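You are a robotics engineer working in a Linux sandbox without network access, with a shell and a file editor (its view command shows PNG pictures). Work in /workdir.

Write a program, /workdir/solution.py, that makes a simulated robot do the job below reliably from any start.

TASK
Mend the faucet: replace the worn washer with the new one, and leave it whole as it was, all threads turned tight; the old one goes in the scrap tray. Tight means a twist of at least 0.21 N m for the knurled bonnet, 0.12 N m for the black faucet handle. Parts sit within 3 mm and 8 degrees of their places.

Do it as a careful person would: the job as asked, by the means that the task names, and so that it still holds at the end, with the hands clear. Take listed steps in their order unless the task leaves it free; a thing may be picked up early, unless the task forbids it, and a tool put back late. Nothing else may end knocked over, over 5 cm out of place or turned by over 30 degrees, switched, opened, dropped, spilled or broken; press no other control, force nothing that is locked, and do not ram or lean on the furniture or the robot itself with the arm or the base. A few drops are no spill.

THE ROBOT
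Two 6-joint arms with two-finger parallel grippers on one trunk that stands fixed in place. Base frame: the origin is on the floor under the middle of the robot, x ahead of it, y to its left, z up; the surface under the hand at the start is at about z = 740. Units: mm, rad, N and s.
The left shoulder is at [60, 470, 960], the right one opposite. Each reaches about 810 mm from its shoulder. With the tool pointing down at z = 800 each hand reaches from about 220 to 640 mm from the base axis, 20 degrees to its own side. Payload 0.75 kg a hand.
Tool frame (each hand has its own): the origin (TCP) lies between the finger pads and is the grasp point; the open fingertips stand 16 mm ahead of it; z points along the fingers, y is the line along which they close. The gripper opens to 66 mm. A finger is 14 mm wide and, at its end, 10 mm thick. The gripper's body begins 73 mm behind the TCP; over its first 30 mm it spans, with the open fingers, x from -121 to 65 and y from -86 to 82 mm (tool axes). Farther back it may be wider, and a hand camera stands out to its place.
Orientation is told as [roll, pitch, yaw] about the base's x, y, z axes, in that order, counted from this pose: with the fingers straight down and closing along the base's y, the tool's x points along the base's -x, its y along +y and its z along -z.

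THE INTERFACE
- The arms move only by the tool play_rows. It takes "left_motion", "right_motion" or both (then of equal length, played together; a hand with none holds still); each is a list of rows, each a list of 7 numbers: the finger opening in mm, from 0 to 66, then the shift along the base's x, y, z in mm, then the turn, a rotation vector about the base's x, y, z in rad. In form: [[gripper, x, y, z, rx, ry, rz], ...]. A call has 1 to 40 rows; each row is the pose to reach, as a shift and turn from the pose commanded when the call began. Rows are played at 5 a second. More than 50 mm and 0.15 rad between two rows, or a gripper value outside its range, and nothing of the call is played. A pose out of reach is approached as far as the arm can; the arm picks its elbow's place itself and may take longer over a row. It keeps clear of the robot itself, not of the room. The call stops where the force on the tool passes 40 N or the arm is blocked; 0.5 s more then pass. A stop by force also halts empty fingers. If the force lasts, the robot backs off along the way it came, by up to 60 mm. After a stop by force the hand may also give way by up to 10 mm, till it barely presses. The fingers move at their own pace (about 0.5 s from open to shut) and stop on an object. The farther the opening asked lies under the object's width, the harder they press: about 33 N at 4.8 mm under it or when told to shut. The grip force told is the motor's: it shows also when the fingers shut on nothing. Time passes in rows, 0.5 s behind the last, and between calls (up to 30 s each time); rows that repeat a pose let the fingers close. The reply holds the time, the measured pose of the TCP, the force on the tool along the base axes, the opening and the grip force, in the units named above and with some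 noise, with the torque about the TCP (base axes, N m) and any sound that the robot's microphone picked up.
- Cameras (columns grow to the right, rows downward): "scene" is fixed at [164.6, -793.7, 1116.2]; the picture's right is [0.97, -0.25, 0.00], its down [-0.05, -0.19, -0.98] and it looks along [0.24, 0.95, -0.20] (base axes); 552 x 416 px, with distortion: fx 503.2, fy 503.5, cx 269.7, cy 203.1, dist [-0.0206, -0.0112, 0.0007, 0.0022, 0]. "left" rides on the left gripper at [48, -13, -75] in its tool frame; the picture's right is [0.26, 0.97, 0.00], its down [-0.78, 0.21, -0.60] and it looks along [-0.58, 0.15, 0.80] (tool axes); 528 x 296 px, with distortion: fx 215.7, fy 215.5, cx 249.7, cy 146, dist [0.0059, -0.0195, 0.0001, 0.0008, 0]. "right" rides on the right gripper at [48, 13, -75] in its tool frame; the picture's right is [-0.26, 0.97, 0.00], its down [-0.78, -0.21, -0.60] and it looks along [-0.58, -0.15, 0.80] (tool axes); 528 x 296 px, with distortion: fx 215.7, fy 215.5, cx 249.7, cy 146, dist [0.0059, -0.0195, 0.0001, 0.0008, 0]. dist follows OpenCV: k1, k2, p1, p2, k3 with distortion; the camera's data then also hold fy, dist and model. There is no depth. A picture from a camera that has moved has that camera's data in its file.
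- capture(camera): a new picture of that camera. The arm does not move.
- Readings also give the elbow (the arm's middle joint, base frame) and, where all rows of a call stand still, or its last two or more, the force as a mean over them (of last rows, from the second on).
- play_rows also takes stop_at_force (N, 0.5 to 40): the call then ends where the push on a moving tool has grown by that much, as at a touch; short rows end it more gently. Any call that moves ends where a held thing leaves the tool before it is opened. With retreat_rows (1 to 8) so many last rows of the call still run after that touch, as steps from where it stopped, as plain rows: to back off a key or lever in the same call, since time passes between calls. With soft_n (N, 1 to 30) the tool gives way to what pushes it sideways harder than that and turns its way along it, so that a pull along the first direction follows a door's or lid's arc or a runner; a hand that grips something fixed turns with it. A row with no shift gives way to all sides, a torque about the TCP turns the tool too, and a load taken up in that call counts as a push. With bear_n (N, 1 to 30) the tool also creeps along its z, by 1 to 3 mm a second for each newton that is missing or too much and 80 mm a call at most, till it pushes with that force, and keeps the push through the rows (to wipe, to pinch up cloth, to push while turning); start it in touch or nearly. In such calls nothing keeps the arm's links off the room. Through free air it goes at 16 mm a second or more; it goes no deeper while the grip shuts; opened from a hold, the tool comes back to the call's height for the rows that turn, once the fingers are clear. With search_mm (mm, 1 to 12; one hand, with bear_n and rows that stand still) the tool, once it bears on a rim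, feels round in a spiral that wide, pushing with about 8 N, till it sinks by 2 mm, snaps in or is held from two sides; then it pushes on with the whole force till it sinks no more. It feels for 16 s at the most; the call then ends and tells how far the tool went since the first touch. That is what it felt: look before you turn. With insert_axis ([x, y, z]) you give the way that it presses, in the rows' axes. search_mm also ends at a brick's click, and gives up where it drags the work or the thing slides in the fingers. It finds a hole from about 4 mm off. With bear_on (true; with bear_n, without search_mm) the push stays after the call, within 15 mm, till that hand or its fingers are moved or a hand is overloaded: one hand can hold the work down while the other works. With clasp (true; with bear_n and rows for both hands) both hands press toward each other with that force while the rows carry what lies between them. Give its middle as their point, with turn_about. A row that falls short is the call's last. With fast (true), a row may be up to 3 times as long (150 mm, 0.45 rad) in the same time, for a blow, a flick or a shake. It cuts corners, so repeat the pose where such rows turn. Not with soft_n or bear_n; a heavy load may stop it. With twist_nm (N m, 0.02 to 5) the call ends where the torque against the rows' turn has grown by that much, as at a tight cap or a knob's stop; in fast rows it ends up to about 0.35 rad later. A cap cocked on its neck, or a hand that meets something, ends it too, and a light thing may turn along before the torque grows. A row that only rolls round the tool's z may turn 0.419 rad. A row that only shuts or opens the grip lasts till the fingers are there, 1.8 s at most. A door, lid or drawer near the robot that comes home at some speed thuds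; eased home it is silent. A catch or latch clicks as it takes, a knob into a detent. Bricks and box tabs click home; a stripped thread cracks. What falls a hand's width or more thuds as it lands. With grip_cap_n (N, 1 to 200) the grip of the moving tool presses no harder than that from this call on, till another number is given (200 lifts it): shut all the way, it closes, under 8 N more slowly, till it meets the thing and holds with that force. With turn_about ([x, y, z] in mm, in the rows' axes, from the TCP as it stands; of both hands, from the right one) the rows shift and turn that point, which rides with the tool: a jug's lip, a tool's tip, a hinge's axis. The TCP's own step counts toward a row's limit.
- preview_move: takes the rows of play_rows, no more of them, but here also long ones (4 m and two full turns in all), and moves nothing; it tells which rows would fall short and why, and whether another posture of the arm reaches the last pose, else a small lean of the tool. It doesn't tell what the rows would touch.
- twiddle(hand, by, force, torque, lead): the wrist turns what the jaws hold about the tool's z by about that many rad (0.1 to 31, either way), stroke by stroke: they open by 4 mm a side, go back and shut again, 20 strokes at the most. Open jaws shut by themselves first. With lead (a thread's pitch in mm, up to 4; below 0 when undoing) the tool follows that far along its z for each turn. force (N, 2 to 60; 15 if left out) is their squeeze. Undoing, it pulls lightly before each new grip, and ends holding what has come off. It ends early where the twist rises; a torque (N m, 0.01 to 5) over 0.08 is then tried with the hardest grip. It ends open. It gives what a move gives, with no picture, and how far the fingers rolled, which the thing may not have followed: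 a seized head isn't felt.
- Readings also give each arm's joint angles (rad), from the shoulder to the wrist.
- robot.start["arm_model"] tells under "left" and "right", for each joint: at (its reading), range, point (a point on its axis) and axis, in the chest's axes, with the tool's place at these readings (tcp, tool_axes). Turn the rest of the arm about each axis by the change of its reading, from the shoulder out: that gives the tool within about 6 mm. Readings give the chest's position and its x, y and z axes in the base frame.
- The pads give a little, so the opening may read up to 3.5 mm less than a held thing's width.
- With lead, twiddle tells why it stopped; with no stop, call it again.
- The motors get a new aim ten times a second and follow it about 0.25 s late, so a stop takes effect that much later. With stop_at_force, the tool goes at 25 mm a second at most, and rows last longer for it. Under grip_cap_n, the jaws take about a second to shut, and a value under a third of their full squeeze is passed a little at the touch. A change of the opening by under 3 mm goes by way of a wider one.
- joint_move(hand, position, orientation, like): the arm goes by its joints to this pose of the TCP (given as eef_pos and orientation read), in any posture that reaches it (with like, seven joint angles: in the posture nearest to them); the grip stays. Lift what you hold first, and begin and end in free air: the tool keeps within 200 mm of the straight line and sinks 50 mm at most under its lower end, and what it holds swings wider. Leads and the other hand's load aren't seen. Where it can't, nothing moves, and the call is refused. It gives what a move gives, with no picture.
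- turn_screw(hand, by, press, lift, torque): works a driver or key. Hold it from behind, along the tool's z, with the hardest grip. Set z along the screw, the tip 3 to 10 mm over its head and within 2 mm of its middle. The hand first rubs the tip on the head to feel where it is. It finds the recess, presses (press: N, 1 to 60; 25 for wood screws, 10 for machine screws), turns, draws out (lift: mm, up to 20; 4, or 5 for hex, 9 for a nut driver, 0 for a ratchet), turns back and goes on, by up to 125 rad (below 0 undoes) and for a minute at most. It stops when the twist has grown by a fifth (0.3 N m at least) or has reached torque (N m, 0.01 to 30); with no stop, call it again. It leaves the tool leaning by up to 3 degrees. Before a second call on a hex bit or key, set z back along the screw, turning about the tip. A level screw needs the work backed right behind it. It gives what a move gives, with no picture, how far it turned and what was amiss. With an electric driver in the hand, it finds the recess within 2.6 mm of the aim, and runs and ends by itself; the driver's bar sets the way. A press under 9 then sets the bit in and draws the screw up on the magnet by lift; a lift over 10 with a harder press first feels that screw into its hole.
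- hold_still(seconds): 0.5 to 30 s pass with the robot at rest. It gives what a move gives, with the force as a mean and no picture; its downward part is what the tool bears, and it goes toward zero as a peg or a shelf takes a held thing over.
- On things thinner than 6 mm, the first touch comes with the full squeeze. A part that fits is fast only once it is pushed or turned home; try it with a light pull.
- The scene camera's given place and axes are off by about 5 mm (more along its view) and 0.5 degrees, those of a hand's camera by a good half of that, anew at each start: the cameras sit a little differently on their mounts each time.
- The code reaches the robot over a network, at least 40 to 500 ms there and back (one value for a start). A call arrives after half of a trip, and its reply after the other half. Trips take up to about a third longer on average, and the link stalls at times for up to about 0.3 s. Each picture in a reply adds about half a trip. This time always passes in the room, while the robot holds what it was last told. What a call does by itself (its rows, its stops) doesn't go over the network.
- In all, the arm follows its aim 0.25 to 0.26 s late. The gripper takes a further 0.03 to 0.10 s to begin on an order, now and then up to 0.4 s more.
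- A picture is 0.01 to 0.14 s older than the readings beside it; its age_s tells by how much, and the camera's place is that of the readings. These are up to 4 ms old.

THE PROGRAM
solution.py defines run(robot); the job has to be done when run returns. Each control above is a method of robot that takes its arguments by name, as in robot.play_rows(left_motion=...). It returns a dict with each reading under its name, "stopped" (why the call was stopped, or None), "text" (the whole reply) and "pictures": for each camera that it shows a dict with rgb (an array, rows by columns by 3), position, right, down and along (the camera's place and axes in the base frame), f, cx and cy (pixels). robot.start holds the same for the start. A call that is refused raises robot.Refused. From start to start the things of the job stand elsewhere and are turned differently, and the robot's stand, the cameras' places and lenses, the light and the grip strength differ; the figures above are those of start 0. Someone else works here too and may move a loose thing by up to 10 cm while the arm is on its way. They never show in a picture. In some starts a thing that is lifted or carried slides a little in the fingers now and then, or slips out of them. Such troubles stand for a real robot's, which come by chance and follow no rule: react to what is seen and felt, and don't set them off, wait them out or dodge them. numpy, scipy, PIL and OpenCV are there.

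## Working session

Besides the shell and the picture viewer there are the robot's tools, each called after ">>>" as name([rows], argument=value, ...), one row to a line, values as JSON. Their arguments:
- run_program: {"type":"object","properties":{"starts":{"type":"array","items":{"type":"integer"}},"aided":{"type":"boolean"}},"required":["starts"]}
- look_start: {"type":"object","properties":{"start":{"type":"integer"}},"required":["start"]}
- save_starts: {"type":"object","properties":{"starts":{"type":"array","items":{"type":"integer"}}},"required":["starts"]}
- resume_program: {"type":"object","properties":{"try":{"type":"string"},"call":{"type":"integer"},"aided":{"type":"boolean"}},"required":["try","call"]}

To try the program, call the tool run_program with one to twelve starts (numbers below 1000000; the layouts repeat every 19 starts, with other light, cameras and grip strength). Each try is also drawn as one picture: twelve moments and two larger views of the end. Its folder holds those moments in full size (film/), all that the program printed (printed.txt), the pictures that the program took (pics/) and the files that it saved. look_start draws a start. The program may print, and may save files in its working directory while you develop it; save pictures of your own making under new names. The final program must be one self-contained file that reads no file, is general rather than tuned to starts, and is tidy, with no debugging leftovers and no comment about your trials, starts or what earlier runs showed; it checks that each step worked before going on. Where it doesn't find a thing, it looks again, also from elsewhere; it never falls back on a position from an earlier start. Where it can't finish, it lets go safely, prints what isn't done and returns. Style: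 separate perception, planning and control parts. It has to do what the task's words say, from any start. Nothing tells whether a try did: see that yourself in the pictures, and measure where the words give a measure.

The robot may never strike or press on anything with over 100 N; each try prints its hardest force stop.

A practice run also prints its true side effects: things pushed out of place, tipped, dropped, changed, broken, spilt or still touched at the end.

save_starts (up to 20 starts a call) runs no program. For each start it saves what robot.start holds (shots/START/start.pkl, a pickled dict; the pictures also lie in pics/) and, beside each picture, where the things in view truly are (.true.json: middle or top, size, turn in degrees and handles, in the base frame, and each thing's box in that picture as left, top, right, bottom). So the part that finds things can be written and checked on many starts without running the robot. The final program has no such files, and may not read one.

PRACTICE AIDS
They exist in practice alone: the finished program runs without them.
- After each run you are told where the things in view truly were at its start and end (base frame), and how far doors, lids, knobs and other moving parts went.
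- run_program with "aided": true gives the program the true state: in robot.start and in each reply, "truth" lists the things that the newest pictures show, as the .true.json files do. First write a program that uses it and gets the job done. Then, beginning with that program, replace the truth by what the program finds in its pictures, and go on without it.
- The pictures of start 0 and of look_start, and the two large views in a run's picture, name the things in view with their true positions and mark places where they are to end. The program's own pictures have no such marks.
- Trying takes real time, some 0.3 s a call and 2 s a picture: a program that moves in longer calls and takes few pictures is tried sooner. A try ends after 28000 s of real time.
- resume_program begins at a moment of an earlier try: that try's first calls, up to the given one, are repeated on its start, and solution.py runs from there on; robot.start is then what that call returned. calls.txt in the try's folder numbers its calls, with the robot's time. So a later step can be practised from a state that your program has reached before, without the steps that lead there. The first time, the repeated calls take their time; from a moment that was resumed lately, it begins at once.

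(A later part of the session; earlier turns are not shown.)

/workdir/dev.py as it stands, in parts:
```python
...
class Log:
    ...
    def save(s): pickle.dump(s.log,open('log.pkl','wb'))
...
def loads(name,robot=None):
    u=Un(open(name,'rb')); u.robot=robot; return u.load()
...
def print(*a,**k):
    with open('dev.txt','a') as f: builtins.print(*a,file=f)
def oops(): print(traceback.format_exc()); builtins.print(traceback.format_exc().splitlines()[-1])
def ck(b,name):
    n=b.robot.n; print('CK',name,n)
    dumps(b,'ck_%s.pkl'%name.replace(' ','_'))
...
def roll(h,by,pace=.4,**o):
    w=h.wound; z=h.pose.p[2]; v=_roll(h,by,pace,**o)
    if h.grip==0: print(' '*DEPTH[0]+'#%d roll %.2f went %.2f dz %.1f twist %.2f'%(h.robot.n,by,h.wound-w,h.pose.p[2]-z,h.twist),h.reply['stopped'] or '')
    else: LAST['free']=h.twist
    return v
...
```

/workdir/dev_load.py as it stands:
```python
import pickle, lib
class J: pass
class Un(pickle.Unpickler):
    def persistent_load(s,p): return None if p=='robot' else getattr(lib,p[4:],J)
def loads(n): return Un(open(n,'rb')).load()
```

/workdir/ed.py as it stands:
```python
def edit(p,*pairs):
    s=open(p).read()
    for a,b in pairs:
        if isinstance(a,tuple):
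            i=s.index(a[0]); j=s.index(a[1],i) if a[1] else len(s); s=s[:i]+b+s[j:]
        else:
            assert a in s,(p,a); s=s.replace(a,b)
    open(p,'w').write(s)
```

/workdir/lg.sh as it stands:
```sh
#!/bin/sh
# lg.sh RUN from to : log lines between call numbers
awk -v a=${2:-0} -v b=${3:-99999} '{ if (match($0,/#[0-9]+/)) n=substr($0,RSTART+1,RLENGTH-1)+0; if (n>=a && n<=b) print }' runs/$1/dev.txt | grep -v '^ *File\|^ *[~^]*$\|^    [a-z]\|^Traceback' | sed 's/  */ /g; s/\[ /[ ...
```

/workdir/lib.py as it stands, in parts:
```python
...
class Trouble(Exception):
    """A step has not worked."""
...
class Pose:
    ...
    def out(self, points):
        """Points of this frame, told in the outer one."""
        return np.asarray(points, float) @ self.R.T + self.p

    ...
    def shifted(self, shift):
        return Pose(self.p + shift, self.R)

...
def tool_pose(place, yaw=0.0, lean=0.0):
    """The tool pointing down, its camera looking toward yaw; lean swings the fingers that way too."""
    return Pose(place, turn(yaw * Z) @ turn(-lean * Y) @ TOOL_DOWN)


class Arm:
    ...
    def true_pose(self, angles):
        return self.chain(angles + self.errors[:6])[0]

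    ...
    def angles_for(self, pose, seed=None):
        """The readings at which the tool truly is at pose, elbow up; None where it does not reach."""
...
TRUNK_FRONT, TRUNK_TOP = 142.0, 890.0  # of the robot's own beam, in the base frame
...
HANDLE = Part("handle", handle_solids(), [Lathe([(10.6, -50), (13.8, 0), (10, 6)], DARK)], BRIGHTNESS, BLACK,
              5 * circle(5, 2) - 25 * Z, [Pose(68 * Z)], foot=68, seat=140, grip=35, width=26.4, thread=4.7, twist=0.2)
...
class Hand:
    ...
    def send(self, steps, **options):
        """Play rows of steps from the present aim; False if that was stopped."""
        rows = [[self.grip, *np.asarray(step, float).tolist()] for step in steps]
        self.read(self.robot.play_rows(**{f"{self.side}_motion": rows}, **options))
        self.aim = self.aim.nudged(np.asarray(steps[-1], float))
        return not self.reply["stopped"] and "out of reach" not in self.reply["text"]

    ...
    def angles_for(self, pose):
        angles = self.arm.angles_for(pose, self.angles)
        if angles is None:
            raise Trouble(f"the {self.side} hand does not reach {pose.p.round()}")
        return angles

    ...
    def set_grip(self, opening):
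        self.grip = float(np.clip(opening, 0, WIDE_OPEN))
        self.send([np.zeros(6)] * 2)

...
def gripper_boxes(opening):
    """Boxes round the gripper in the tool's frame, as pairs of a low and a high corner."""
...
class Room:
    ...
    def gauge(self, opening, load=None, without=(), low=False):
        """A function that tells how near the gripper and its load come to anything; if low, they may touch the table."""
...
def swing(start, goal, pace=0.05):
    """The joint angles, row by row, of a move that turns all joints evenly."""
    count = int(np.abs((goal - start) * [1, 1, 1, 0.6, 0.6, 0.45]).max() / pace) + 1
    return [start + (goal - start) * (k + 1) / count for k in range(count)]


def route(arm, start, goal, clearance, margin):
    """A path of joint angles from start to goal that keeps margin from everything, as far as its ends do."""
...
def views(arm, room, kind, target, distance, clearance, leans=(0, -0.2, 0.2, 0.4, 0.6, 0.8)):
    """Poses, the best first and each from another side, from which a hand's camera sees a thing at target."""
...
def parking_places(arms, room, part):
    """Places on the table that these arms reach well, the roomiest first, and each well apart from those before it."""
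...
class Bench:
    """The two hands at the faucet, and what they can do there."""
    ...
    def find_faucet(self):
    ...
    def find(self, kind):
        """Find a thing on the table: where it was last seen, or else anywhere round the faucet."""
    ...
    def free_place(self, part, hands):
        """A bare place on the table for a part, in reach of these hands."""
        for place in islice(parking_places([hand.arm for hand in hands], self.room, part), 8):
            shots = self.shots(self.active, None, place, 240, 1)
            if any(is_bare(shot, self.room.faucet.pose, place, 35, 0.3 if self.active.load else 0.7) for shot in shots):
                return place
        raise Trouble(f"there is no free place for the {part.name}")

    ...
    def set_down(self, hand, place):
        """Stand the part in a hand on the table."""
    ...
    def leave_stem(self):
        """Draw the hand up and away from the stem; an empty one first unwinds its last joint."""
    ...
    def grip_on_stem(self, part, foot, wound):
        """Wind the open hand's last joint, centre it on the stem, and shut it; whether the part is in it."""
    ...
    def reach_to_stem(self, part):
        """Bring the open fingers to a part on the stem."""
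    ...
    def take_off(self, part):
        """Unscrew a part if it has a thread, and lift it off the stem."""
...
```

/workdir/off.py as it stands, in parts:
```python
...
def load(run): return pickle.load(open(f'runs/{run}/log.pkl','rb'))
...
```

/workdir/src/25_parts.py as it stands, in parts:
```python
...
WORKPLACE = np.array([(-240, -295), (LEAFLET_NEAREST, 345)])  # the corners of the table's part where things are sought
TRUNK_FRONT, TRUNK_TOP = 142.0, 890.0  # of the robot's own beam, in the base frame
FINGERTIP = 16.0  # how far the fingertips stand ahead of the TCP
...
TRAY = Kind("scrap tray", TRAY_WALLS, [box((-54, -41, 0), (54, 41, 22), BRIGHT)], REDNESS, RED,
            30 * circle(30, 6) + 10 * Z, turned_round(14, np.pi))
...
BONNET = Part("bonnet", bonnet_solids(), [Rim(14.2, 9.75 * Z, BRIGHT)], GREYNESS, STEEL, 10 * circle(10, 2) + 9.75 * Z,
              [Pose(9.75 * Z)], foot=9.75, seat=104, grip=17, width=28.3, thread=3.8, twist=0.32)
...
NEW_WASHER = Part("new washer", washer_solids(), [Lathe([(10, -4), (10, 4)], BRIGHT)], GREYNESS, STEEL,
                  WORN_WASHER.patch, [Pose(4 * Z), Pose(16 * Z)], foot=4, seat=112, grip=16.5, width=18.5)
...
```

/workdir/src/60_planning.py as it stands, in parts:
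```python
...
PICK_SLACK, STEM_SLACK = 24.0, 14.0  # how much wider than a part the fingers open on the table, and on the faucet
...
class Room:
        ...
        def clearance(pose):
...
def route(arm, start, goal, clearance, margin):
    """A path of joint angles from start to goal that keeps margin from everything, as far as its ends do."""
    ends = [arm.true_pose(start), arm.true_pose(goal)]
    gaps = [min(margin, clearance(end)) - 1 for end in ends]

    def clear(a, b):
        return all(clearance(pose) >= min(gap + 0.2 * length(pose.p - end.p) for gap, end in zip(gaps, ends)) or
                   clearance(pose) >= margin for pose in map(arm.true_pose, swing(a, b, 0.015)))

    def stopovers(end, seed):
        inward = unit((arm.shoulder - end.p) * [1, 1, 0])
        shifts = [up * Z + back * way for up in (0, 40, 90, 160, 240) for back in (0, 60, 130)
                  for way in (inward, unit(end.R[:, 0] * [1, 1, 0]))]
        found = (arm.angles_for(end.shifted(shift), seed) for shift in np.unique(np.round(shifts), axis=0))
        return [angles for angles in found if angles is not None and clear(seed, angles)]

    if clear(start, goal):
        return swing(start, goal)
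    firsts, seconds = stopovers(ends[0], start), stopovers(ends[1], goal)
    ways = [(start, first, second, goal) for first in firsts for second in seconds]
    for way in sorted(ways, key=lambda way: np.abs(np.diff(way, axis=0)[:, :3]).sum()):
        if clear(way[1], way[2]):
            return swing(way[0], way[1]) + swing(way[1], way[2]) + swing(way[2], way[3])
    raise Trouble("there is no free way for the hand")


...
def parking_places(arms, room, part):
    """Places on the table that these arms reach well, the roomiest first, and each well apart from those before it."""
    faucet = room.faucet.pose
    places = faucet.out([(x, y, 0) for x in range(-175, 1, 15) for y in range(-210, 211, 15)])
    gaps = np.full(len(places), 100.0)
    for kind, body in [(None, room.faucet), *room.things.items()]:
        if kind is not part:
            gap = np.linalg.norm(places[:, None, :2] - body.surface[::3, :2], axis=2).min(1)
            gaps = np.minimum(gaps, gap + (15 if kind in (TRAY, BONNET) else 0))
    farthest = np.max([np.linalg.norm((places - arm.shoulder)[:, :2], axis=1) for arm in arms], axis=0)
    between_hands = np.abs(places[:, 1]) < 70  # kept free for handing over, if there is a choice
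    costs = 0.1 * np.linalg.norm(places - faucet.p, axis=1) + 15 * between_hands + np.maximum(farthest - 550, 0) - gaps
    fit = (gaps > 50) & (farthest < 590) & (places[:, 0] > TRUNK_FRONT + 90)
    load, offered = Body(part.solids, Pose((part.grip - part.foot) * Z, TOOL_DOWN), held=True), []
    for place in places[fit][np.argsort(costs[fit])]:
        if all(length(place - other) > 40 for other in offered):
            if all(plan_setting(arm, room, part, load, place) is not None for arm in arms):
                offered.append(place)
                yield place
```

View /workdir/runs/014_start2/film.png

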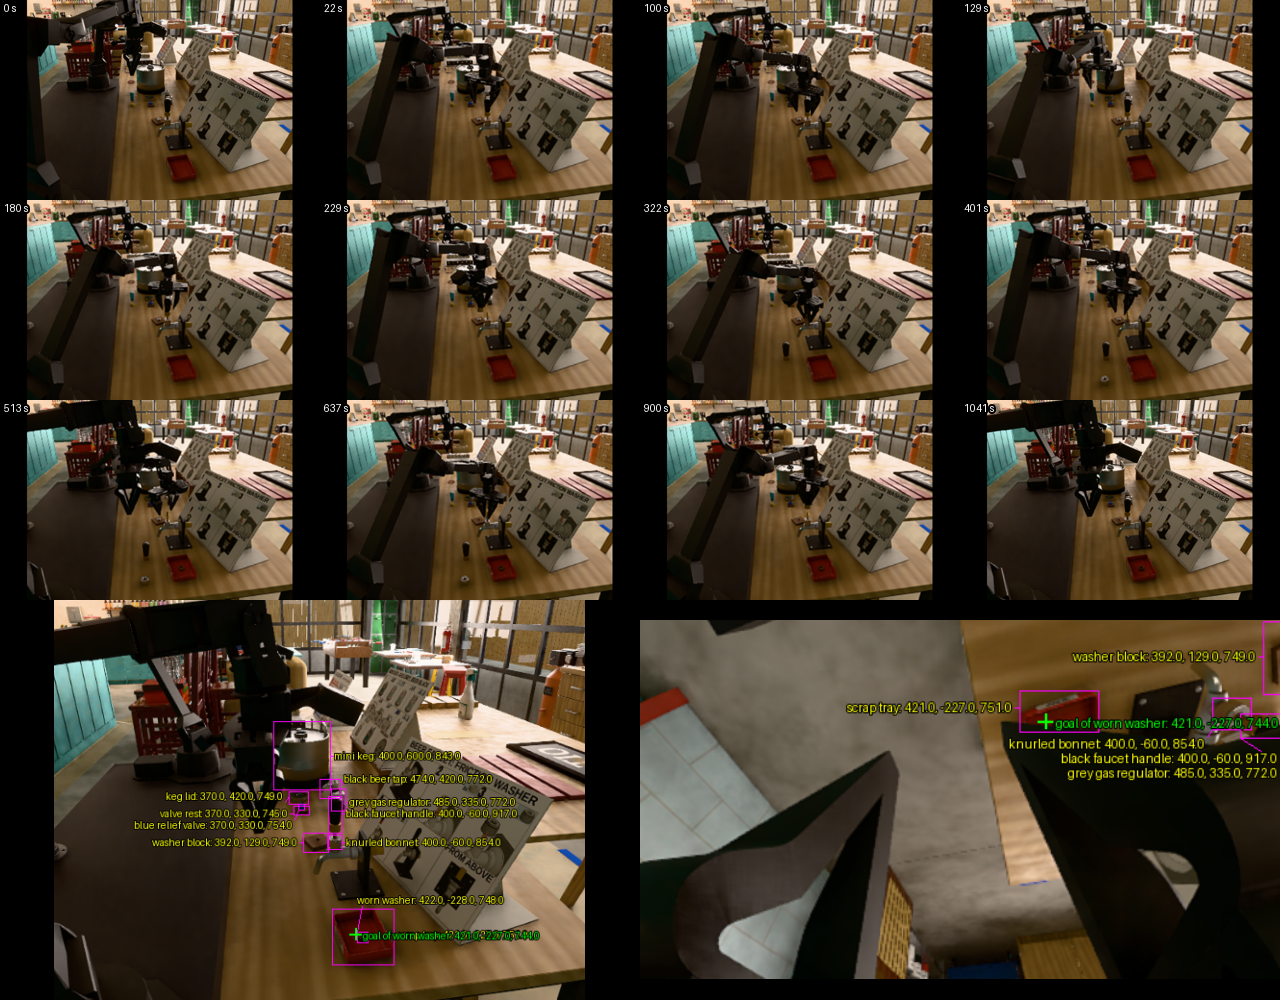

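```bash
cd /workdir && echo == 5; tail -n 25 runs/014_start5/dev.txt | cut -c1-200; echo == 0; ./lg.sh 014_start0 90 | grep -v "stops so far"; for s in 7 11 14; do echo == $s; ./lg.sh 014_start$s 150 | grep "sink\|roll\|height_over\|CK\|!!\|None" | grep -v "plan_\|stops so"|cut -c1-130; done
```

```text
== 5
#37 free_place(handle (right))
 #37 !! free_place there is no free way for the hand
Traceback (most recent call last):
  File "solution.py", line 1773, in run
    place=b.free_place(part,[h]); b.take_off(part); b.set_down(h,place); ck(b,part.name+'_off')
  File "solution.py", line 1733, in g
    try: v=f(*a,**k)
           ~^^^^^^^^
  File "solution.py", line 1451, in free_place
    if any(is_bare(shot, self.room.faucet.pose, place, 35, 0.3 if self.active.load else 0.7) for shot in shots):
       ~~~^^^^^^^^^^^^^^^^^^^^^^^^^^^^^^^^^^^^^^^^^^^^^^^^^^^^^^^^^^^^^^^^^^^^^^^^^^^^^^^^^^^^^^^^^^^^^^^^^^^^^
  File "solution.py", line 1451, in <genexpr>
    if any(is_bare(shot, self.room.faucet.pose, place, 35, 0.3 if self.active.load else 0.7) for shot in shots):
                                                                                                         ^^^^^
  File "solution.py", line 1371, in shots
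    self.travel(hand, pose, 25)
    ~~~~~~~~~~~^^^^^^^^^^^^^^^^
  File "solution.py", line 1353, in travel
    hand.follow(route(hand.arm, hand.angles, goal, self.room.gauge(hand.opening, hand.load, without), margin))
                ~~~~~^^^^^^^^^^^^^^^^^^^^^^^^^^^^^^^^^^^^^^^^^^^^^^^^^^^^^^^^^^^^^^^^^^^^^^^^^^^^^^^^^^^^^^^^
  File "solution.py", line 1194, in route
    raise Trouble("there is no free way for the hand")
<run_path>.Trouble: there is no free way for the hand

CK end 37
== 0
 #94 grip_on_stem(bonnet 104.00 -2.75) -> True at<[386.3 -2.3 861.9] t[-0.1 -0. ]> w27.8 f33 F[1.2, 2.3, 0.0]
 #95 roll 5.50 went 5.49 dz 1.1 twist 0.07 
 #97 comes_free() -> False at<[385.9 -2.2 863.2] t[-0.2 0.1]> w27.8 f33 F[12.8, 17.8, 0.1]
 #102 grip_on_stem(bonnet 105.14 -2.75) -> True at<[386.5 -1.5 861.6] t[0.1 0.3]> w28.4 f33 F[3.5, 5.5, 0.1]
 #103 roll 5.50 went 5.49 dz 1.0 twist -0.00 
 #105 comes_free() -> False at<[386.3 -2.1 864.1] t[-0. 0.2]> w28.4 f33 F[-4.8, -7.5, -6.8]
 #110 grip_on_stem(bonnet 106.28 -2.75) -> True at<[386.5 -1.8 865.3] t[-0.1 0.4]> w27.9 f33 F[2.5, 4.1, 0.3]
 #111 roll 5.50 went 5.49 dz 1.0 twist 0.03 
 #113 comes_free() -> False at<[386.4 -1.8 866.6] t[-0. 0.5]> w28.0 f33 F[6.8, 7.8, -0.3]
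 #121 grip_on_stem(bonnet 107.42 -2.75) -> True at<[386.5 -1.7 863.7] t[-0.2 0.4]> w28.6 f33 F[-0.5, 0.2, 0.3]
 #122 roll 5.50 went 5.50 dz 0.7 twist -0.01 
 #123 comes_free() -> True at<[386.8 -1.4 871.3] t[-0.1 0.3]> w28.6 f33 F[-6.0, -8.7, -3.5]
 #123 leave_stem()
#125 set_down(right [241.63 -19.82 739.79])
 #127 spot_held(bonnet <[-0. 0. 7.2] t[0.1 0. ]>) -> held<[-0.1 -0.3 6.8] t[0. 0.5]> sup 0.79
 #127 is_bare(<[386.3 -1.9 739.8] t[0. -0.]> [241.63 -19.82 739.79] 30 0) -> True 
-- 129 right hand out of reach, approached as far as the arm can: row 1 (row 1: the arm would meet the robot's body; short by 6.0 mm and 0.017 rad)
 #130 !! sink the right hand has been stopped on its way
 #130 !! set_down the right hand has been stopped on its way
<run_path>.Trouble: the right hand has been stopped on its way
CK end 130
== 7
 #165 sink(right <[440.1 -250.6 769.9] t[9.2 -6.6]>) -> 0.61 at<[440.1 -251.2 770.5] t[9.2 -6.7]> w18.6 f33 F[-3.3, -2.6, -0.9]
CK scrapped 169
 #186 calibrate -> None [401.42 -60.4 741.29] [-0.28 -0.13 0.58 0.66 -2.14 -2.78] [3.99 -0.18 -5.86] sup 0.78
 #193 sink(left <[383.2 79.2 770.6] t[0. 0.]>) -> 0.23 at<[383.4 79.1 770.8] t[0. -0.1]> w43.1 f0 F[-5.2, 5.9, 0.3]
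 #205 sink(left <[285.9 14.1 748.3] t[0.1 0.8]>) -> 10.41 at<[286.8 12.6 758.7] t[0.4 0.5]> w18.7 f33 F[-3.9, 8.2, 2.3]
 #219 sink(right <[284.7 11.4 758.7] t[0. 0.]>) -> 0.24 at<[284. 11.1 759. ] t[-0.1 0.1]> w42.8 f0 F[-2.6, -6.3, -0.3]
CK new washer_fetched 222
 #240 sink(right <[401. -61. 866.4] t[0. 0.1]>) -> 4.60 at<[401.7 -60.7 871. ] t[0.1 0.2]> w19.3 f33 F[3.9, 2.8, 4.4]
CK new washer_on 241
 #246 height_over_seat(new washer <[401.4 -60.4 741.3] t[-0. 0.]>) -> 0.23 sup 0.54
 #254 sink(right <[302.8 -270. 757.2] t[0. 0.]>) -> -0.52 at<[304.2 -269.4 756.7] t[-0.1 0.1]> w52.2 f0 F[-0.2, 0.3, -2.6]
CK bonnet_fetched 257
 #276 sink(right <[402.6 -58.6 861.1] t[-0.9 0.1]>) -> 3.39 at<[402.7 -58.6 864.5] t[-0.8 0.2]> w27.7 f33 F[-6.5, -8.0, -0.5]
CK bonnet_on 277
 #284 roll -5.50 went -5.49 dz -1.4 twist -0.09 
 #296 roll -5.50 went -5.49 dz -1.3 twist -0.04 
 #305 roll -5.50 went -5.49 dz -1.7 twist -0.04 
 #314 roll -5.50 went -2.63 dz -0.5 twist 0.10 stopped in row 20 (right hand): the torque grew by the amount asked; the commanded 
 #322 roll -1.15 went -0.50 dz -0.7 twist 0.06 stopped in row 20 (right hand): the torque grew by the amount asked; the commanded 
 #329 height_over_seat(bonnet <[401.4 -60.4 741.3] t[-0. 0.]>) -> 0.66 sup 0.77
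 #337 sink(right <[302.2 -149.7 774.7] t[0. 0.]>) -> 0.04 at<[302.4 -150.3 774.8] t[0.1 0. ]> w50.7 f0 F[-1.4, -0.5, -2.3]
CK handle_fetched 340
 #349 sink(right <[402. -60.1 916. ] t[-0.1 -0.6]>) -> 3.78 at<[401.5 -60.7 919.8] t[-0.1 -0.5]> w26.5 f33 F[-3.0, -3.9, 2.7]
CK handle_on 350
 #355 roll -5.50 went -5.49 dz -1.4 twist -0.06 
 #362 roll -5.50 went -5.49 dz -1.4 twist -0.05 
 #369 roll -5.50 went -5.49 dz -1.3 twist -0.03 
 #376 roll -5.50 went -2.40 dz -0.7 twist 0.16 stopped in row 18 (right hand): the torque grew by the amount asked; the commanded 
 #384 roll -1.15 went -0.28 dz -0.0 twist -0.01 stopped in row 13 (right hand): the torque grew by the amount asked; the commanded
 #390 height_over_seat(handle <[401.4 -60.4 741.3] t[-0. 0.]>) -> 1.01 sup 0.81
CK end 391
== 11
CK scrapped 153
 #161 sink(right <[295.9 -13.7 772. ] t[0. 0.]>) -> 0.72 at<[295.5 -14.1 772.7] t[-0.1 -0. ]> w41.8 f0 F[-1.9, -5.6, -0.8]
CK new washer_fetched 164
 #177 sink(right <[450.2 -111.3 866.9] t[0.2 0.5]>) -> 32.17 at<[450.5 -110.8 899.1] t[0.2 0.6]> w18.7 f33 F[-5.2, -4.4, 2.5]
 #190 sink(right <[449.8 -111.5 867.4] t[1.1 1.2]>) -> 4.58 at<[450.1 -111.4 872. ] t[1.1 1.3]> w18.6 f33 F[2.2, 0.7, 3.9]
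CK new washer_on 191
 #196 height_over_seat(new washer <[450.3 -110.9 741.7] t[0. 0.]>) -> 0.14 sup 0.83
 #198 spot(bonnet <[450.3 -110.9 741.7] t[0. 0.]> [306.49 -289.15 751.47] 130) -> None score 0.58
 #200 spot(bonnet <[450.3 -110.9 741.7] t[0. 0.]> [306.49 -289.15 751.47] 130) -> None score 0.49
 #202 spot(bonnet <[450.3 -110.9 741.7] t[0. 0.]> [280.59 -291.19 741.72] 200) -> None score 0.52
 #213 sink(right <[306.3 -289.3 757.6] t[0. 0.]>) -> -0.16 at<[306.4 -289.2 757.4] t[0.1 0.1]> w52.8 f0 F[-1.0, 0.0, -2.2]
CK bonnet_fetched 216
 #244 sink(right <[450.1 -110.7 862.4] t[-0.6 0.2]>) -> 3.21 at<[450.5 -110.7 865.6] t[-0.3 0.2]> w28.1 f33 F[-9.3, -7.8, -1.5]
CK bonnet_on 245
 #250 roll -5.50 went -5.49 dz -1.4 twist -0.03 
 #257 roll -5.50 went -5.50 dz -1.1 twist -0.02 
 #264 roll -5.50 went -5.49 dz -1.3 twist -0.09 
 #273 roll -5.50 went -2.45 dz -0.4 twist 0.17 stopped in row 19 (right hand): the torque grew by the amount asked; the commanded 
 #279 roll -1.15 went -0.49 dz -0.9 twist 0.02 stopped in row 19 (right hand): the torque grew by the amount asked; the commanded 
 #286 height_over_seat(bonnet <[450.3 -110.9 741.7] t[0. 0.]>) -> 0.06 sup 0.63
 #295 sink(right <[321.1 -171.1 775.8] t[0. 0.]>) -> 0.51 at<[321.2 -170.9 776.3] t[0.2 0. ]> w50.7 f0 F[-1.6, -1.8, -0.6]
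CK handle_fetched 298
 #313 sink(right <[450.5 -111.1 917.8] t[0.1 -0.8]>) -> 3.63 at<[450.4 -111.4 921.4] t[0.4 -0.4]> w26.2 f33 F[-0.6, -0.9, -0.3]
CK handle_on 314
 #320 roll -5.50 went -5.49 dz -1.6 twist 0.00 
 #327 roll -5.50 went -5.50 dz -1.7 twist -0.02 
 #334 roll -5.50 went -5.49 dz -1.8 twist -0.02 
 #341 roll -5.50 went -2.13 dz -0.6 twist 0.16 stopped in row 17 (right hand): the torque grew by the amount asked; the commanded 
 #348 roll -1.15 went -0.18 dz 0.0 twist 0.20 stopped in row 9 (right hand): the torque grew by the amount asked; the commanded po
 #354 height_over_seat(handle <[450.3 -110.9 741.7] t[0. 0.]>) -> -1.19 sup 0.69
CK end 355
== 14
CK scrapped 153
 #162 sink(right <[369.6 -43.5 770.4] t[0. 0.]>) -> 1.49 at<[369.7 -43.1 771.9] t[0.1 0.2]> w42.0 f0 F[-4.5, -7.4, 2.1]
CK new washer_fetched 165
 #183 sink(right <[400.8 -159.6 866.9] t[0.3 0.4]>) -> 4.40 at<[401. -159.1 871.3] t[0.4 0.6]> w18.6 f33 F[-4.1, -3.7, 0.3]
CK new washer_on 184
 #189 height_over_seat(new washer <[401. -159.4 740.2] t[0. -0.]>) -> 0.69 sup 0.77
 #197 sink(right <[272.4 -98.1 756.7] t[0. 0.]>) -> 0.42 at<[271.8 -99. 757.1] t[-0.1 -0.1]> w52.4 f0 F[-2.0, -2.0, -0.8]
CK bonnet_fetched 200
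 #219 sink(right <[400.8 -159.8 860.8] t[-2. 1.]>) -> 3.12 at<[401.3 -159.4 863.9] t[-2. 0.9]> w28.6 f33 F[-0.8, -0.2, 4.4]
CK bonnet_on 220
 #226 roll -5.50 went -5.49 dz -1.4 twist -0.06 
 #233 roll -5.50 went -5.49 dz -1.4 twist 0.02 
 #239 roll -5.50 went -5.50 dz -1.9 twist -0.01 
 #248 roll -5.50 went -2.49 dz -0.9 twist 0.16 stopped in row 19 (right hand): the torque grew by the amount asked; the commanded 
 #254 roll -1.15 went -0.17 dz 0.0 twist 0.01 stopped in row 8 (right hand): the torque grew by the amount asked; the commanded po
 #261 height_over_seat(bonnet <[401. -159.4 740.2] t[0. -0.]>) -> -0.45 sup 0.64
 #269 sink(right <[303.8 -248.7 773.2] t[0. 0.]>) -> -0.30 at<[304.1 -248.6 772.9] t[0.2 -0.1]> w50.8 f0 F[-0.4, 0.0, -1.7]
CK handle_fetched 272
 #284 sink(right <[401.7 -159.5 914.2] t[-0.3 -1.2]>) -> 3.55 at<[401.5 -159.8 917.8] t[-0.2 -1.1]> w26.1 f33 F[-2.8, -2.0, 4.3]
CK handle_on 285
 #291 roll -5.50 went -5.49 dz -1.6 twist -0.02 
 #298 roll -5.50 went -5.49 dz -1.5 twist -0.03 
 #304 roll -5.50 went -5.49 dz -1.5 twist -0.06 
 #311 roll -5.50 went -2.26 dz -0.4 twist 0.22 stopped in row 18 (right hand): the torque grew by the amount asked; the commanded 
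 #318 roll -1.15 went -0.13 dz 0.0 twist -0.00 stopped in row 8 (right hand): the torque grew by the amount asked; the commanded p
 #324 height_over_seat(handle <[401. -159.4 740.2] t[0. -0.]>) -> 1.07 sup 0.74
CK end 325
```

```bash
cd /workdir && cat off.py | head -60; cat ev.py; ./lg.sh 014_start5 | tail -12; python - <<'E'
import pickle,numpy as np
L=pickle.load(open('runs/014_start0/log.pkl','rb'))
for n,kw,d in L[126:131]:
    print(d['n'],n,d.get('right_eef_pos'),d.get('right_orientation'),d.get('right_joint angles'),d.get('right_elbow'))
L=pickle.load(open('runs/014_start14/log.pkl','rb'))
for n,kw,d in L[-3:]:
    print(n,[t for t in (d.get('truth') or {}).get('things',[]) if 'bonnet' in t['name'] or 'handle' in t['name']] if isinstance(d.get('truth'),dict) else d.get('truth'))
print(L[254][2]['text'])
E
```

```text
import pickle, json, numpy as np, cv2, time, os
from PIL import Image
import lib
from lib import *
np.set_printoptions(linewidth=200,suppress=True,precision=2)
def rd_pose(d,h):
    r,p,y=d[h+'_orientation']; return Pose(d[h+'_eef_pos'],turn(y*Z)@turn(p*Y)@turn(r*X)@TOOL_DOWN)
def mk_arm(s,h): return Arm(s['arm_model'][h],Pose(s['chest position'],np.array(s['chest axes']).T),picture_pose(s['pictures'][h]))
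def load(run): return pickle.load(open(f'runs/{run}/log.pkl','rb'))
def shots_of(log,h,arm,bodies=()):
    out=[];last=None
    for i,(n,kw,d) in enumerate(log):
        if 'left_eef_pos' in d: last=d
        if h in d['pictures']:
            q=arm.solve(rd_pose(last,h),np.array(last[h+'_joint angles'])[Arm.JOINTS])
            s=Shot(d['pictures'][h],bodies,arm,q,last[h+'_gripper_width']); s.i=i; s.truth={t['name']:t for t in d.get('truth') or []}; s.opening=last[h+'_gripper_width']; s.pic=d['pictures'][h]; out.append(s)
    return out
def draw(shot,bodies=None,sc=2,crop=None,label=None,gamma=.7):
    im=cv2.resize((255*shot.rgb**gamma).astype(np.uint8),None,fx=sc,fy=sc,interpolation=cv2.INTER_CUBIC)
    for b in (shot.bodies if bodies is None else bodies):
        if not any(s.look is not None for s in b.solids): continue
        P,n,l=shot.outline(b); u=shot.pixels(shot.relation(b).out(P))
        for p in u[shot.inside(u)]: cv2.circle(im,tuple(int(x) for x in ((p+.5)*sc-.5).round()),1,(0,255,0),-1)
    if crop: im=np.ascontiguousarray(im[crop[1]*sc:crop[3]*sc,crop[0]*sc:crop[2]*sc])
    cv2.putText(im,str(label if label is not None else getattr(shot,'i','')),(3,14),0,.5,(255,255,0))
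    return im
def sheet(ims,cols=3,out='v/m.png'):
    h=max(i.shape[0] for i in ims); w=max(i.shape[1] for i in ims); W=np.zeros((h*((len(ims)+cols-1)//cols),w*cols,3),np.uint8)
    for k,i in enumerate(ims): W[h*(k//cols):h*(k//cols)+i.shape[0],w*(k%cols):w*(k%cols)+i.shape[1]]=i
    Image.fromarray(W).save(out)
from off import *
from dev_load import loads
NAMES={'handle':'black faucet handle','bonnet':'knurled bonnet','new washer':'new washer','worn washer':'worn washer','scrap tray':'scrap tray'}
def run_shots(run):
    """all hand shots of a run with calibrated arms, truth at the time"""
    log=load(run); b=loads(f'runs/{run}/ck_end.pkl'); out=[]; tr={}; last=None; first={}
    for n,kw,d in log:
        if 'left_eef_pos' in d: last=d
        now={t['name']:t for t in d.get('truth') or []}
        tr={**tr,**now}
        for k,t in now.items(): first.setdefault(k,t)
        for h in b.hands:
            if h.side in d['pictures'] and n=='capture' and h in b.calibrated:
                q=h.arm.solve(rd_pose(last,h.side),np.array(last[h.side+'_joint angles'])[Arm.JOINTS])
                s=Shot(d['pictures'][h.side],[],h.arm,q,last[h.side+'_gripper_width']); s.i=d['n']; s.truth=tr; s.now=now; s.squeeze=last[h.side+'_finger_force']; s.run=run; out.append(s)
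    F=b.room.faucet.pose; off=F.p-np.r_[first['knurled bonnet']['centre'][:2],740]
    return b,out,off
 #29 calibrate -> None [396.89 -115.06 741.44] [-0.04 0.12 -0.2 -1.6 2.22 -1.79] [-5.15 -1.27 3.58] sup 0.77
#29 find(scrap tray)
 #31 spot(scrap tray <[396.9 -115.1 741.4] t[-0. 0.]> [335.61 -244.46 741.44] 200) -> body<[427.4 -307.9 741.1] t[-0. 0.]> score 0.94
 #33 spot(scrap tray <[396.9 -115.1 741.4] t[-0. 0.]> [427.36 -307.89 741.13] 130) -> body<[429.9 -308.4 739.2] t[0. 0.]> score 0.96
#33 find(new washer)
 #35 spot(new washer <[396.9 -115.1 741.4] t[-0. 0.]> [335.61 -244.46 741.44] 200) -> body<[331.4 -74.6 745.4] t[-0. -0.]> score 0.67
 #37 spot(new washer <[396.9 -115.1 741.4] t[-0. 0.]> [331.42 -74.6 745.45] 130) -> body<[328. -82.6 757.5] t[0. -0.]> score 0.91
CK found 37
#37 free_place(handle (right))
 #37 !! free_place there is no free way for the hand
<run_path>.Trouble: there is no free way for the hand
CK end 37
126 play_rows [253.1, -17.8, 801.8] [-0.066, 0.0, 1.588] [1.192, 0.663, 0.0, 1.464, -0.073, 0.99, -0.358] [145.0, -254.8, 1159.2]
127 capture None None None None
128 play_rows [250.5, -16.6, 767.3] [-0.054, -0.004, 1.59] [1.192, 0.731, 0.0, 1.47, -0.061, 0.918, -0.361] [149.9, -242.4, 1149.2]
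129 play_rows [250.8, -15.9, 766.9] [-0.058, -0.007, 1.59] [1.194, 0.731, 0.0, 1.471, -0.063, 0.913, -0.36] [151.0, -243.3, 1144.7]
130 joint_move [250.5, -16.2, 766.8] [-0.056, -0.005, 1.588] [1.194, 0.731, 0.0, 1.471, -0.061, 0.915, -0.36] [146.9, -242.4, 1142.7]
play_rows [{'name': 'new washer', 'centre': [400.0, -160.0, 856.0], 'size': [20.0, 19.0, 8.0], 'yaw': -175.0, 'tilt': 0, 'foot_top_z': [852.0, 860.0]}, {'name': 'knurled bonnet', 'centre': [400.0, -160.0, 854.0], 'size': [30.0, 30.0, 20.0], 'yaw': -89.0, 'tilt': 0, 'foot_top_z': [844.0, 864.0]}, {'name': 'black faucet handle', 'centre': [400.0, -160.0, 917.0], 'size': [28.0, 28.0, 74.0], 'yaw': 149.0, 'tilt': 0, 'foot_top_z': [880.0, 954.0]}, {'name': 'worn washer', 'centre': [485.0, -359.0, 748.0], 'size': [20.0, 19.0, 8.0], 'yaw': 21.0, 'tilt': 0, 'foot_top_z': [744.0, 752.0]}, {'name': 'scrap', 'top': [482.0, -356.0, 744.0], 'size': [104.0, 79.0], 'yaw': -112.0}, {'name': 'washer block', 'centre': [368.0, -45.0, 749.0], 'size': [60.0, 60.0, 18.0], 'yaw': -95.0, 'tilt': 0, 'foot_top_z': [740.0, 758.0]}, {'name': 'scrap tray', 'centre': [482.0, -356.0, 751.0], 'size': [110.0, 85.0, 22.0], 'yaw': -112.0, 'tilt': 0, 'foot_top_z': [740.0, 762.0]}, {'name': 'teal tap handle', 'centre': [260.0, 330.0, 767.0], 'size': [26.0, 26.0, 55.0], 'yaw': 90.0, 'tilt': 0, 'foot_top_z': [740.0, 795.0]}, {'name': 'leaflet', 'centre': [678.0, -191.0, 873.0], 'size': [420.0, 193.0, 265.0], 'yaw': -94.0, 'tilt': 0, 'foot_top_z': [740.0, 1005.0]}, {'name': 'mini keg', 'centre': [400.0, 500.0, 843.0], 'size': [204.0, 204.0, 207.0], 'yaw': -90.0, 'tilt': 0, 'foot_top_z': [740.0, 947.0]}, {'name': 'keg lid', 'centre': [370.0, 320.0, 749.0], 'size': [58.0, 58.0, 18.0], 'yaw': 90.0, 'tilt': 0, 'foot_top_z': [740.0, 758.0]}, {'name': 'yellow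 pressure knob', 'centre': [260.0, 245.0, 747.0], 'size': [28.0, 27.0, 15.0], 'yaw': 90.0, 'tilt': 0, 'foot_top_z': [740.0, 755.0]}, {'name': 'blue relief valve', 'centre': [370.0, 230.0, 754.0], 'size': [21.0, 21.0, 21.0], 'yaw': 90.0, 'tilt': 0, 'foot_top_z': [744.0, 765.0]}, {'name': 'valve rest', 'centre': [370.0, 230.0, 745.0], 'size': [40.0, 40.0, 10.0], 'yaw': -90.0, 'tilt': 0, 'foot_top_z': [740.0, 750.0]}, {'name': 'black beer tap', 'centre': [474.0, 320.0, 772.0], 'size': [32.0, 64.0, 64.0], 'yaw': -90.0, 'tilt': 0, 'foot_top_z': [740.0, 804.0]}, {'name': 'grey gas regulator', 'centre': [485.0, 235.0, 772.0], 'size': [32.0, 41.0, 64.0], 'yaw': -90.0, 'tilt': 0, 'foot_top_z': [740.0, 803.0]}]
capture [{'name': 'new washer', 'centre': [400.0, -160.0, 856.0], 'size': [20.0, 19.0, 8.0], 'yaw': -175.0, 'tilt': 0, 'foot_top_z': [852.0, 860.0]}, {'name': 'knurled bonnet', 'centre': [400.0, -160.0, 854.0], 'size': [30.0, 30.0, 20.0], 'yaw': -89.0, 'tilt': 0, 'foot_top_z': [844.0, 864.0]}, {'name': 'black faucet handle', 'centre': [400.0, -160.0, 917.0], 'size': [28.0, 28.0, 74.0], 'yaw': 149.0, 'tilt': 0, 'foot_top_z': [880.0, 954.0]}, {'name': 'worn washer', 'centre': [485.0, -359.0, 748.0], 'size': [20.0, 19.0, 8.0], 'yaw': 21.0, 'tilt': 0, 'foot_top_z': [744.0, 752.0]}, {'name': 'scrap', 'top': [482.0, -356.0, 744.0], 'size': [104.0, 79.0], 'yaw': -112.0}, {'name': 'washer block', 'centre': [368.0, -45.0, 749.0], 'size': [60.0, 60.0, 18.0], 'yaw': -95.0, 'tilt': 0, 'foot_top_z': [740.0, 758.0]}, {'name': 'scrap tray', 'centre': [482.0, -356.0, 751.0], 'size': [110.0, 85.0, 22.0], 'yaw': -112.0, 'tilt': 0, 'foot_top_z': [740.0, 762.0]}, {'name': 'teal tap handle', 'centre': [260.0, 330.0, 767.0], 'size': [26.0, 26.0, 55.0], 'yaw': 90.0, 'tilt': 0, 'foot_top_z': [740.0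, 795.0]}, {'name': 'leaflet', 'centre': [678.0, -191.0, 873.0], 'size': [420.0, 193.0, 265.0], 'yaw': -94.0, 'tilt': 0, 'foot_top_z': [740.0, 1005.0]}, {'name': 'mini keg', 'centre': [400.0, 500.0, 843.0], 'size': [204.0, 204.0, 207.0], 'yaw': -90.0, 'tilt': 0, 'foot_top_z': [740.0, 947.0]}, {'name': 'keg lid', 'centre': [370.0, 320.0, 749.0], 'size': [58.0, 58.0, 18.0], 'yaw': 90.0, 'tilt': 0, 'foot_top_z': [740.0, 758.0]}, {'name': 'yellow pressure knob', 'centre': [260.0, 245.0, 747.0], 'size': [28.0, 27.0, 15.0], 'yaw': 90.0, 'tilt': 0, 'foot_top_z': [740.0, 755.0]}, {'name': 'blue relief valve', 'centre': [370.0, 230.0, 754.0], 'size': [21.0, 21.0, 21.0], 'yaw': 90.0, 'tilt': 0, 'foot_top_z': [744.0, 765.0]}, {'name': 'valve rest', 'centre': [370.0, 230.0, 745.0], 'size': [40.0, 40.0, 10.0], 'yaw': -90.0, 'tilt': 0, 'foot_top_z': [740.0, 750.0]}, {'name': 'black beer tap', 'centre': [474.0, 320.0, 772.0], 'size': [32.0, 64.0, 64.0], 'yaw': -90.0, 'tilt': 0, 'foot_top_z': [740.0, 804.0]}, {'name': 'grey gas regulator', 'centre': [485.0, 235.0, 772.0], 'size': [32.0, 41.0, 64.0], 'yaw': -90.0, 'tilt': 0, 'foot_top_z': [740.0, 803.0]}]
play_rows [{'name': 'new washer', 'centre': [400.0, -160.0, 856.0], 'size': [20.0, 19.0, 8.0], 'yaw': -175.0, 'tilt': 0, 'foot_top_z': [852.0, 860.0]}, {'name': 'knurled bonnet', 'centre': [400.0, -160.0, 854.0], 'size': [30.0, 30.0, 20.0], 'yaw': -89.0, 'tilt': 0, 'foot_top_z': [844.0, 864.0]}, {'name': 'black faucet handle', 'centre': [400.0, -160.0, 917.0], 'size': [28.0, 28.0, 74.0], 'yaw': 149.0, 'tilt': 0, 'foot_top_z': [880.0, 954.0]}, {'name': 'worn washer', 'centre': [485.0, -359.0, 748.0], 'size': [20.0, 19.0, 8.0], 'yaw': 21.0, 'tilt': 0, 'foot_top_z': [744.0, 752.0]}, {'name': 'scrap', 'top': [482.0, -356.0, 744.0], 'size':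 [104.0, 79.0], 'yaw': -112.0}, {'name': 'teal tap handle', 'centre': [260.0, 330.0, 767.0], 'size': [26.0, 26.0, 55.0], 'yaw': 90.0, 'tilt': 0, 'foot_top_z': [740.0, 795.0]}, {'name': 'mini keg', 'centre': [400.0, 500.0, 843.0], 'size': [204.0, 204.0, 207.0], 'yaw': -90.0, 'tilt': 0, 'foot_top_z': [740.0, 947.0]}, {'name': 'keg lid', 'centre': [370.0, 320.0, 749.0], 'size': [58.0, 58.0, 18.0], 'yaw': 90.0, 'tilt': 0, 'foot_top_z': [740.0, 758.0]}, {'name': 'yellow pressure knob', 'centre': [260.0, 245.0, 747.0], 'size': [28.0, 27.0, 15.0], 'yaw': 90.0, 'tilt': 0, 'foot_top_z': [740.0, 755.0]}, {'name': 'blue relief valve', 'centre': [370.0, 230.0, 754.0], 'size': [21.0, 21.0, 21.0], 'yaw': 90.0, 'tilt': 0, 'foot_top_z': [744.0, 765.0]}, {'name': 'valve rest', 'centre': [370.0, 230.0, 745.0], 'size': [40.0, 40.0, 10.0], 'yaw': -90.0, 'tilt': 0, 'foot_top_z': [740.0, 750.0]}, {'name': 'black beer tap', 'centre': [474.0, 320.0, 772.0], 'size': [32.0, 64.0, 64.0], 'yaw': -90.0, 'tilt': 0, 'foot_top_z': [740.0, 804.0]}, {'name': 'scrap tray', 'centre': [482.0, -356.0, 751.0], 'size': [110.0, 85.0, 22.0], 'yaw': -112.0, 'tilt': 0, 'foot_top_z': [740.0, 762.0]}, {'name': 'grey gas regulator', 'centre': [485.0, 235.0, 772.0], 'size': [32.0, 41.0, 64.0], 'yaw': -90.0, 'tilt': 0, 'foot_top_z': [740.0, 803.0]}]
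time_s: 706.7
left_eef_pos: [248.4, 376.5, 1081.6]
left_orientation: [-0.003, -0.009, 0.002]
left_wrist_force: [0.1, -0.7, -1.0]
left_torque: [0.01, 0.0, -0.02]
left_gripper_width: 65.9
left_finger_force: 0.1
left_joint angles: [0.463, -0.494, 0.0, 1.969, 0.0, 1.66, 0.463]
left_elbow: [-21.7, 511.8, 1251.8]
right_eef_pos: [399.5, -160.5, 864.1]
right_orientation: [-0.003, -0.003, -2.969]
right_wrist_force: [-4.9, -4.4, -0.9]
right_torque: [0.22, -0.33, -0.01]
right_gripper_width: 28.1
right_finger_force: 32.5
right_joint angles: [0.738, 0.48, 0.0, 1.557, 0.005, 1.105, -2.58]
right_elbow: [203.4, -339.4, 1201.8]
right joints allow a turn about the tool's z of: [5.585, -0.349]
chest position: [0.0, -0.0, 960.0]
chest axes: [[1.0, 0.0, 0.0], [0.0, 1.0, 0.0], [0.0, 0.0, 1.0]]
stopped in row 8 (right hand): the torque grew by the amount asked; the commanded pose is now the measured one
```

```bash
cd /workdir && cat x4.py; ls runs/013*; cut -c1-200 runs/013*/dev.txt | head -70
```

```text
def run(robot):
    import re
    r=Log(robot); b=Bench(r); out=[]
    for h in b.hands:
      sg=1 if h.side=='right' else -1
      for z,lean in ((770,0),(770,.4),(770,-.3),(900,0),(1050,0)):
        for y in (-250,-150,-75,0,75):
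            for yaw in (0,.8,1.57,2.4,3.1,-.8,-1.57):
                if (z,lean)!=(770,0) and (y not in(-150,0) or yaw not in (0,1.57,2.4)): continue
                if sg<0 and ((z,lean)!=(770,0) or y!=0): continue
                xs=np.arange(360,110,-8.)
                rows=[[66,*h.aim.step_to(tool_pose((x,sg*y,z),sg*yaw,lean)).tolist()] for x in xs]
                try: t=robot.preview_move(**{h.side+'_motion':rows})['text']
                except robot.Refused as e: t='REF '+str(e)
                out.append((h.side,z,lean,sg*y,sg*yaw,t))
    pickle.dump(out,open('probe.pkl','wb'))
calls.txt
film
film.png
pics
printed.txt
probe.pkl
solution.pycut: 'runs/013*/dev.txt': No such file or directory
```

```bash
cd /workdir && cat > t28.py <<'E'
from ev import *
b=loads('runs/014_start5/ck_end.pkl'); h=b.main; room=b.room
place=next(parking_places([h.arm],room,HANDLE)); print(place, h.angles,h.pose.p)
cl=room.gauge(66)
for pose in islice(views(h.arm,room,None,place,240,cl),3):
    g=h.arm.angles_for(pose); print(pose.p,g,cl(pose),cl(h.pose))
    print([round(cl(h.arm.true_pose(a))) for a in swing(h.angles,g)])
    try: print(len(route(h.arm,h.angles,g,cl,25)))
    except Trouble as e: print(e)
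for end,seed in ((h.pose,h.angles),):
    for up in (40,90,160,240):
        a=h.arm.angles_for(end.shifted(up*Z),seed); print(up,a, a is not None and [round(cl(h.arm.true_pose(x))) for x in swing(seed,a)])
E
OMP_NUM_THREADS=1 python t28.py
```

```text
[ 296.01 -204.06  741.44] [ 1.04  0.51  1.37 -0.15  1.33 -1.06] [326.92 -86.95 907.82]
[ 264.34 -224.66  895.83] [0.88 0.02 2.12 0.03 0.96 0.06] 39.44035891647702 24.686839857547547
[15, 8, 6, 7, 5, 4, 6, 16, 23, 21, 20, 18, 17, 20, 28, 39]
there is no free way for the hand
[ 258.24 -203.18  895.83] [0.93 0.06 2.07 0.03 0.97 0.72] 27.21540131104895 24.686839857547547
[15, 8, 9, 7, 6, 5, 14, 24, 23, 21, 20, 19, 19, 23, 26, 27]
there is no free way for the hand
[ 303.72 -241.04  895.83] [ 0.75  0.07  2.06  0.03  0.97 -1.26] 44.6868265521638 24.686839857547547
[14, 4, 0, 0, 1, 0, 0, 0, 5, 15, 26, 31, 37, 45]
there is no free way for the hand
40 [ 1.04  0.47  1.29 -0.15  1.44 -1.08] [24, 32]
90 [ 1.04  0.45  1.16 -0.15  1.59 -1.1 ] [24, 30, 39, 41, 49]
160 [ 1.04  0.48  0.88 -0.16  1.84 -1.15] [25, 29, 39, 42, 47, 56, 67, 80, 93, 106]
240 None False
```

```bash
cd /workdir && cat > t29.py <<'E'
from off import *
import re,glob
P=pickle.load(open(glob.glob('runs/013*/probe.pkl')[0],'rb'))
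xs=np.arange(360,110,-8.)
boxes=gripper_boxes(66); corners=np.array([(x,y,z) for pair in boxes for x in pair[:,0] for y in pair[:,1] for z in pair[:,2]])
print(P[0][-1][:900])
for side,z,lean,y,yaw,t in P:
    m=[(int(a),b) for a,b in re.findall(r"row (\d+): ([^;]*)",t) if 'body' in b]
    if not m or z>800: continue
    x=xs[m[0][0]-1]; pl=tool_pose((x,y,z),yaw,lean).out(corners)
    print(side[0],z,lean,y,yaw,'x',x,'gauge %.0f'%np.maximum(pl[:,0]-TRUNK_FRONT,pl[:,2]-TRUNK_TOP).min(),end=' | ')
E
python t29.py
```

```text
left hand would fall short: row 21, 22, 23, 24, 25, 26, 27, 28, 29, 30, 31, 32 (row 21: the arm would meet the robot's body; short by 5.0 mm and 0.0 rad; no clear posture reaches the last pose from here)
l 770 0 0 0 x 200.0 gauge -17 | l 770 0 0 -0.8 x 232.0 gauge -17 | l 770 0 0 -1.57 x 232.0 gauge -0 | l 770 0 0 -2.4 x 232.0 gauge -47 | l 770 0 0 -3.1 x 200.0 gauge -47 | l 770 0 0 0.8 x 232.0 gauge -17 | l 770 0 0 1.57 x 240.0 gauge 8 | r 770 0 -250 0 x 200.0 gauge -17 | r 770 0 -250 0.8 x 232.0 gauge -17 | r 770 0 -250 1.57 x 232.0 gauge -0 | r 770 0 -250 2.4 x 232.0 gauge -47 | r 770 0 -250 3.1 x 200.0 gauge -47 | r 770 0 -250 -0.8 x 232.0 gauge -17 | r 770 0 -250 -1.57 x 240.0 gauge 8 | r 770 0 -150 0 x 200.0 gauge -17 | r 770 0 -150 0.8 x 232.0 gauge -17 | r 770 0 -150 1.57 x 232.0 gauge -0 | r 770 0 -150 2.4 x 232.0 gauge -47 | r 770 0 -150 3.1 x 200.0 gauge -47 | r 770 0 -150 -0.8 x 232.0 gauge -17 | r 770 0 -150 -1.57 x 240.0 gauge 8 | r 770 0 -75 0 x 200.0 gauge -17 | r 770 0 -75 0.8 x 232.0 gauge -17 | r 770 0 -75 1.57 x 232.0 gauge -0 | r 770 0 -75 2.4 x 232.0 gauge -47 | r 770 0 -75 3.1 x 200.0 gauge -47 | r 770 0 -75 -0.8 x 232.0 gauge -17 | r 770 0 -75 -1.57 x 240.0 gauge 8 | r 770 0 0 0 x 200.0 gauge -17 | r 770 0 0 0.8 x 232.0 gauge -17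 | r 770 0 0 1.57 x 232.0 gauge -0 | r 770 0 0 2.4 x 232.0 gauge -47 | r 770 0 0 3.1 x 200.0 gauge -47 | r 770 0 0 -0.8 x 232.0 gauge -17 | r 770 0 0 -1.57 x 240.0 gauge 8 | r 770 0.4 -150 0 x 264.0 gauge -8 | r 770 0.4 -150 1.57 x 248.0 gauge 16 | r 770 0.4 -150 2.4 x 216.0 gauge -6 | r 770 0.4 0 0 x 264.0 gauge -8 | r 770 0.4 0 1.57 x 248.0 gauge 16 | r 770 0.4 0 2.4 x 216.0 gauge -6 | r 770 -0.3 -150 0 x 184.0 gauge 1 | r 770 -0.3 -150 1.57 x 248.0 gauge 16 | r 770 -0.3 -150 2.4 x 288.0 gauge -25 | r 770 -0.3 0 0 x 184.0 gauge 1 | r 770 -0.3 0 2.4 x 288.0 gauge -25 | 
```

```bash
cd /workdir && python - <<'E'
from ed import edit
edit('src/25_parts.py',("TRUNK_FRONT, TRUNK_TOP = 142.0, 890.0","TRUNK_FRONT, TRUNK_TOP = 165.0, 890.0"))
edit('src/60_planning.py',("TRUNK_FRONT + 90","TRUNK_FRONT + 100"),
("min(margin, clearance(end)) - 1 for end in ends]","min(margin, clearance(end)) - 1.5 for end in ends]"),
("""    raise Trouble("there is no free way for the hand")""","""    if margin > 8:
        return route(arm, start, goal, clearance, 0.7 * margin)
    raise Trouble("there is no free way for the hand")"""))
E
cat > x5.py <<'E'
def steps(h,by,n,name,limit=9):
    out=[]; w0=h.wound
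    for k in range(n):
        s=np.r_[0,0,0,-by*h.aim.R[:,2]]; h.send([s]*2)
        out.append('%.2f:%.2f'%(h.wound-w0,h.twist))
        if k%6==5:
            h.robot.capture(camera=h.side); t=h.robot.truth[name]; out.append('[%d]'%t['yaw'])
        if 'crack' in h.reply['text'] or abs(h.twist)>limit: out.append('STOP'); break
    print(' '.join(out))
def run(robot):
    r=Log(robot); b=None
    try:
        b=Bench(r); b.find_faucet(); h=b.main
        b.find(TRAY); b.find(NEW_WASHER); place=b.free_place(HANDLE,[h])
        for part,name in ((HANDLE,'black faucet handle'),(BONNET,'knurled bonnet')):
            b.reach_to_stem(part); b.grip_on_stem(part,part.seat,1.0); print('twist0',h.twist)
            print('undo'); steps(h,.025,30,name)
            print('tighten'); steps(h,-.025,42,name)
            print('undo'); steps(h,.025,42,name)
            print('over'); h.roll(-.8); steps(h,-.04,54,name,2.0)
            print('undo'); steps(h,.05,24,name)
            h.set_grip(part.width+STEM_SLACK); b.leave_stem()
            if part is HANDLE: b.take_off(part); b.set_down(h,place)
    except Exception: oops()
    r.save(); ck(b,'end')
E
python build.py dev.py x5.py
```

```text
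(no output)
```

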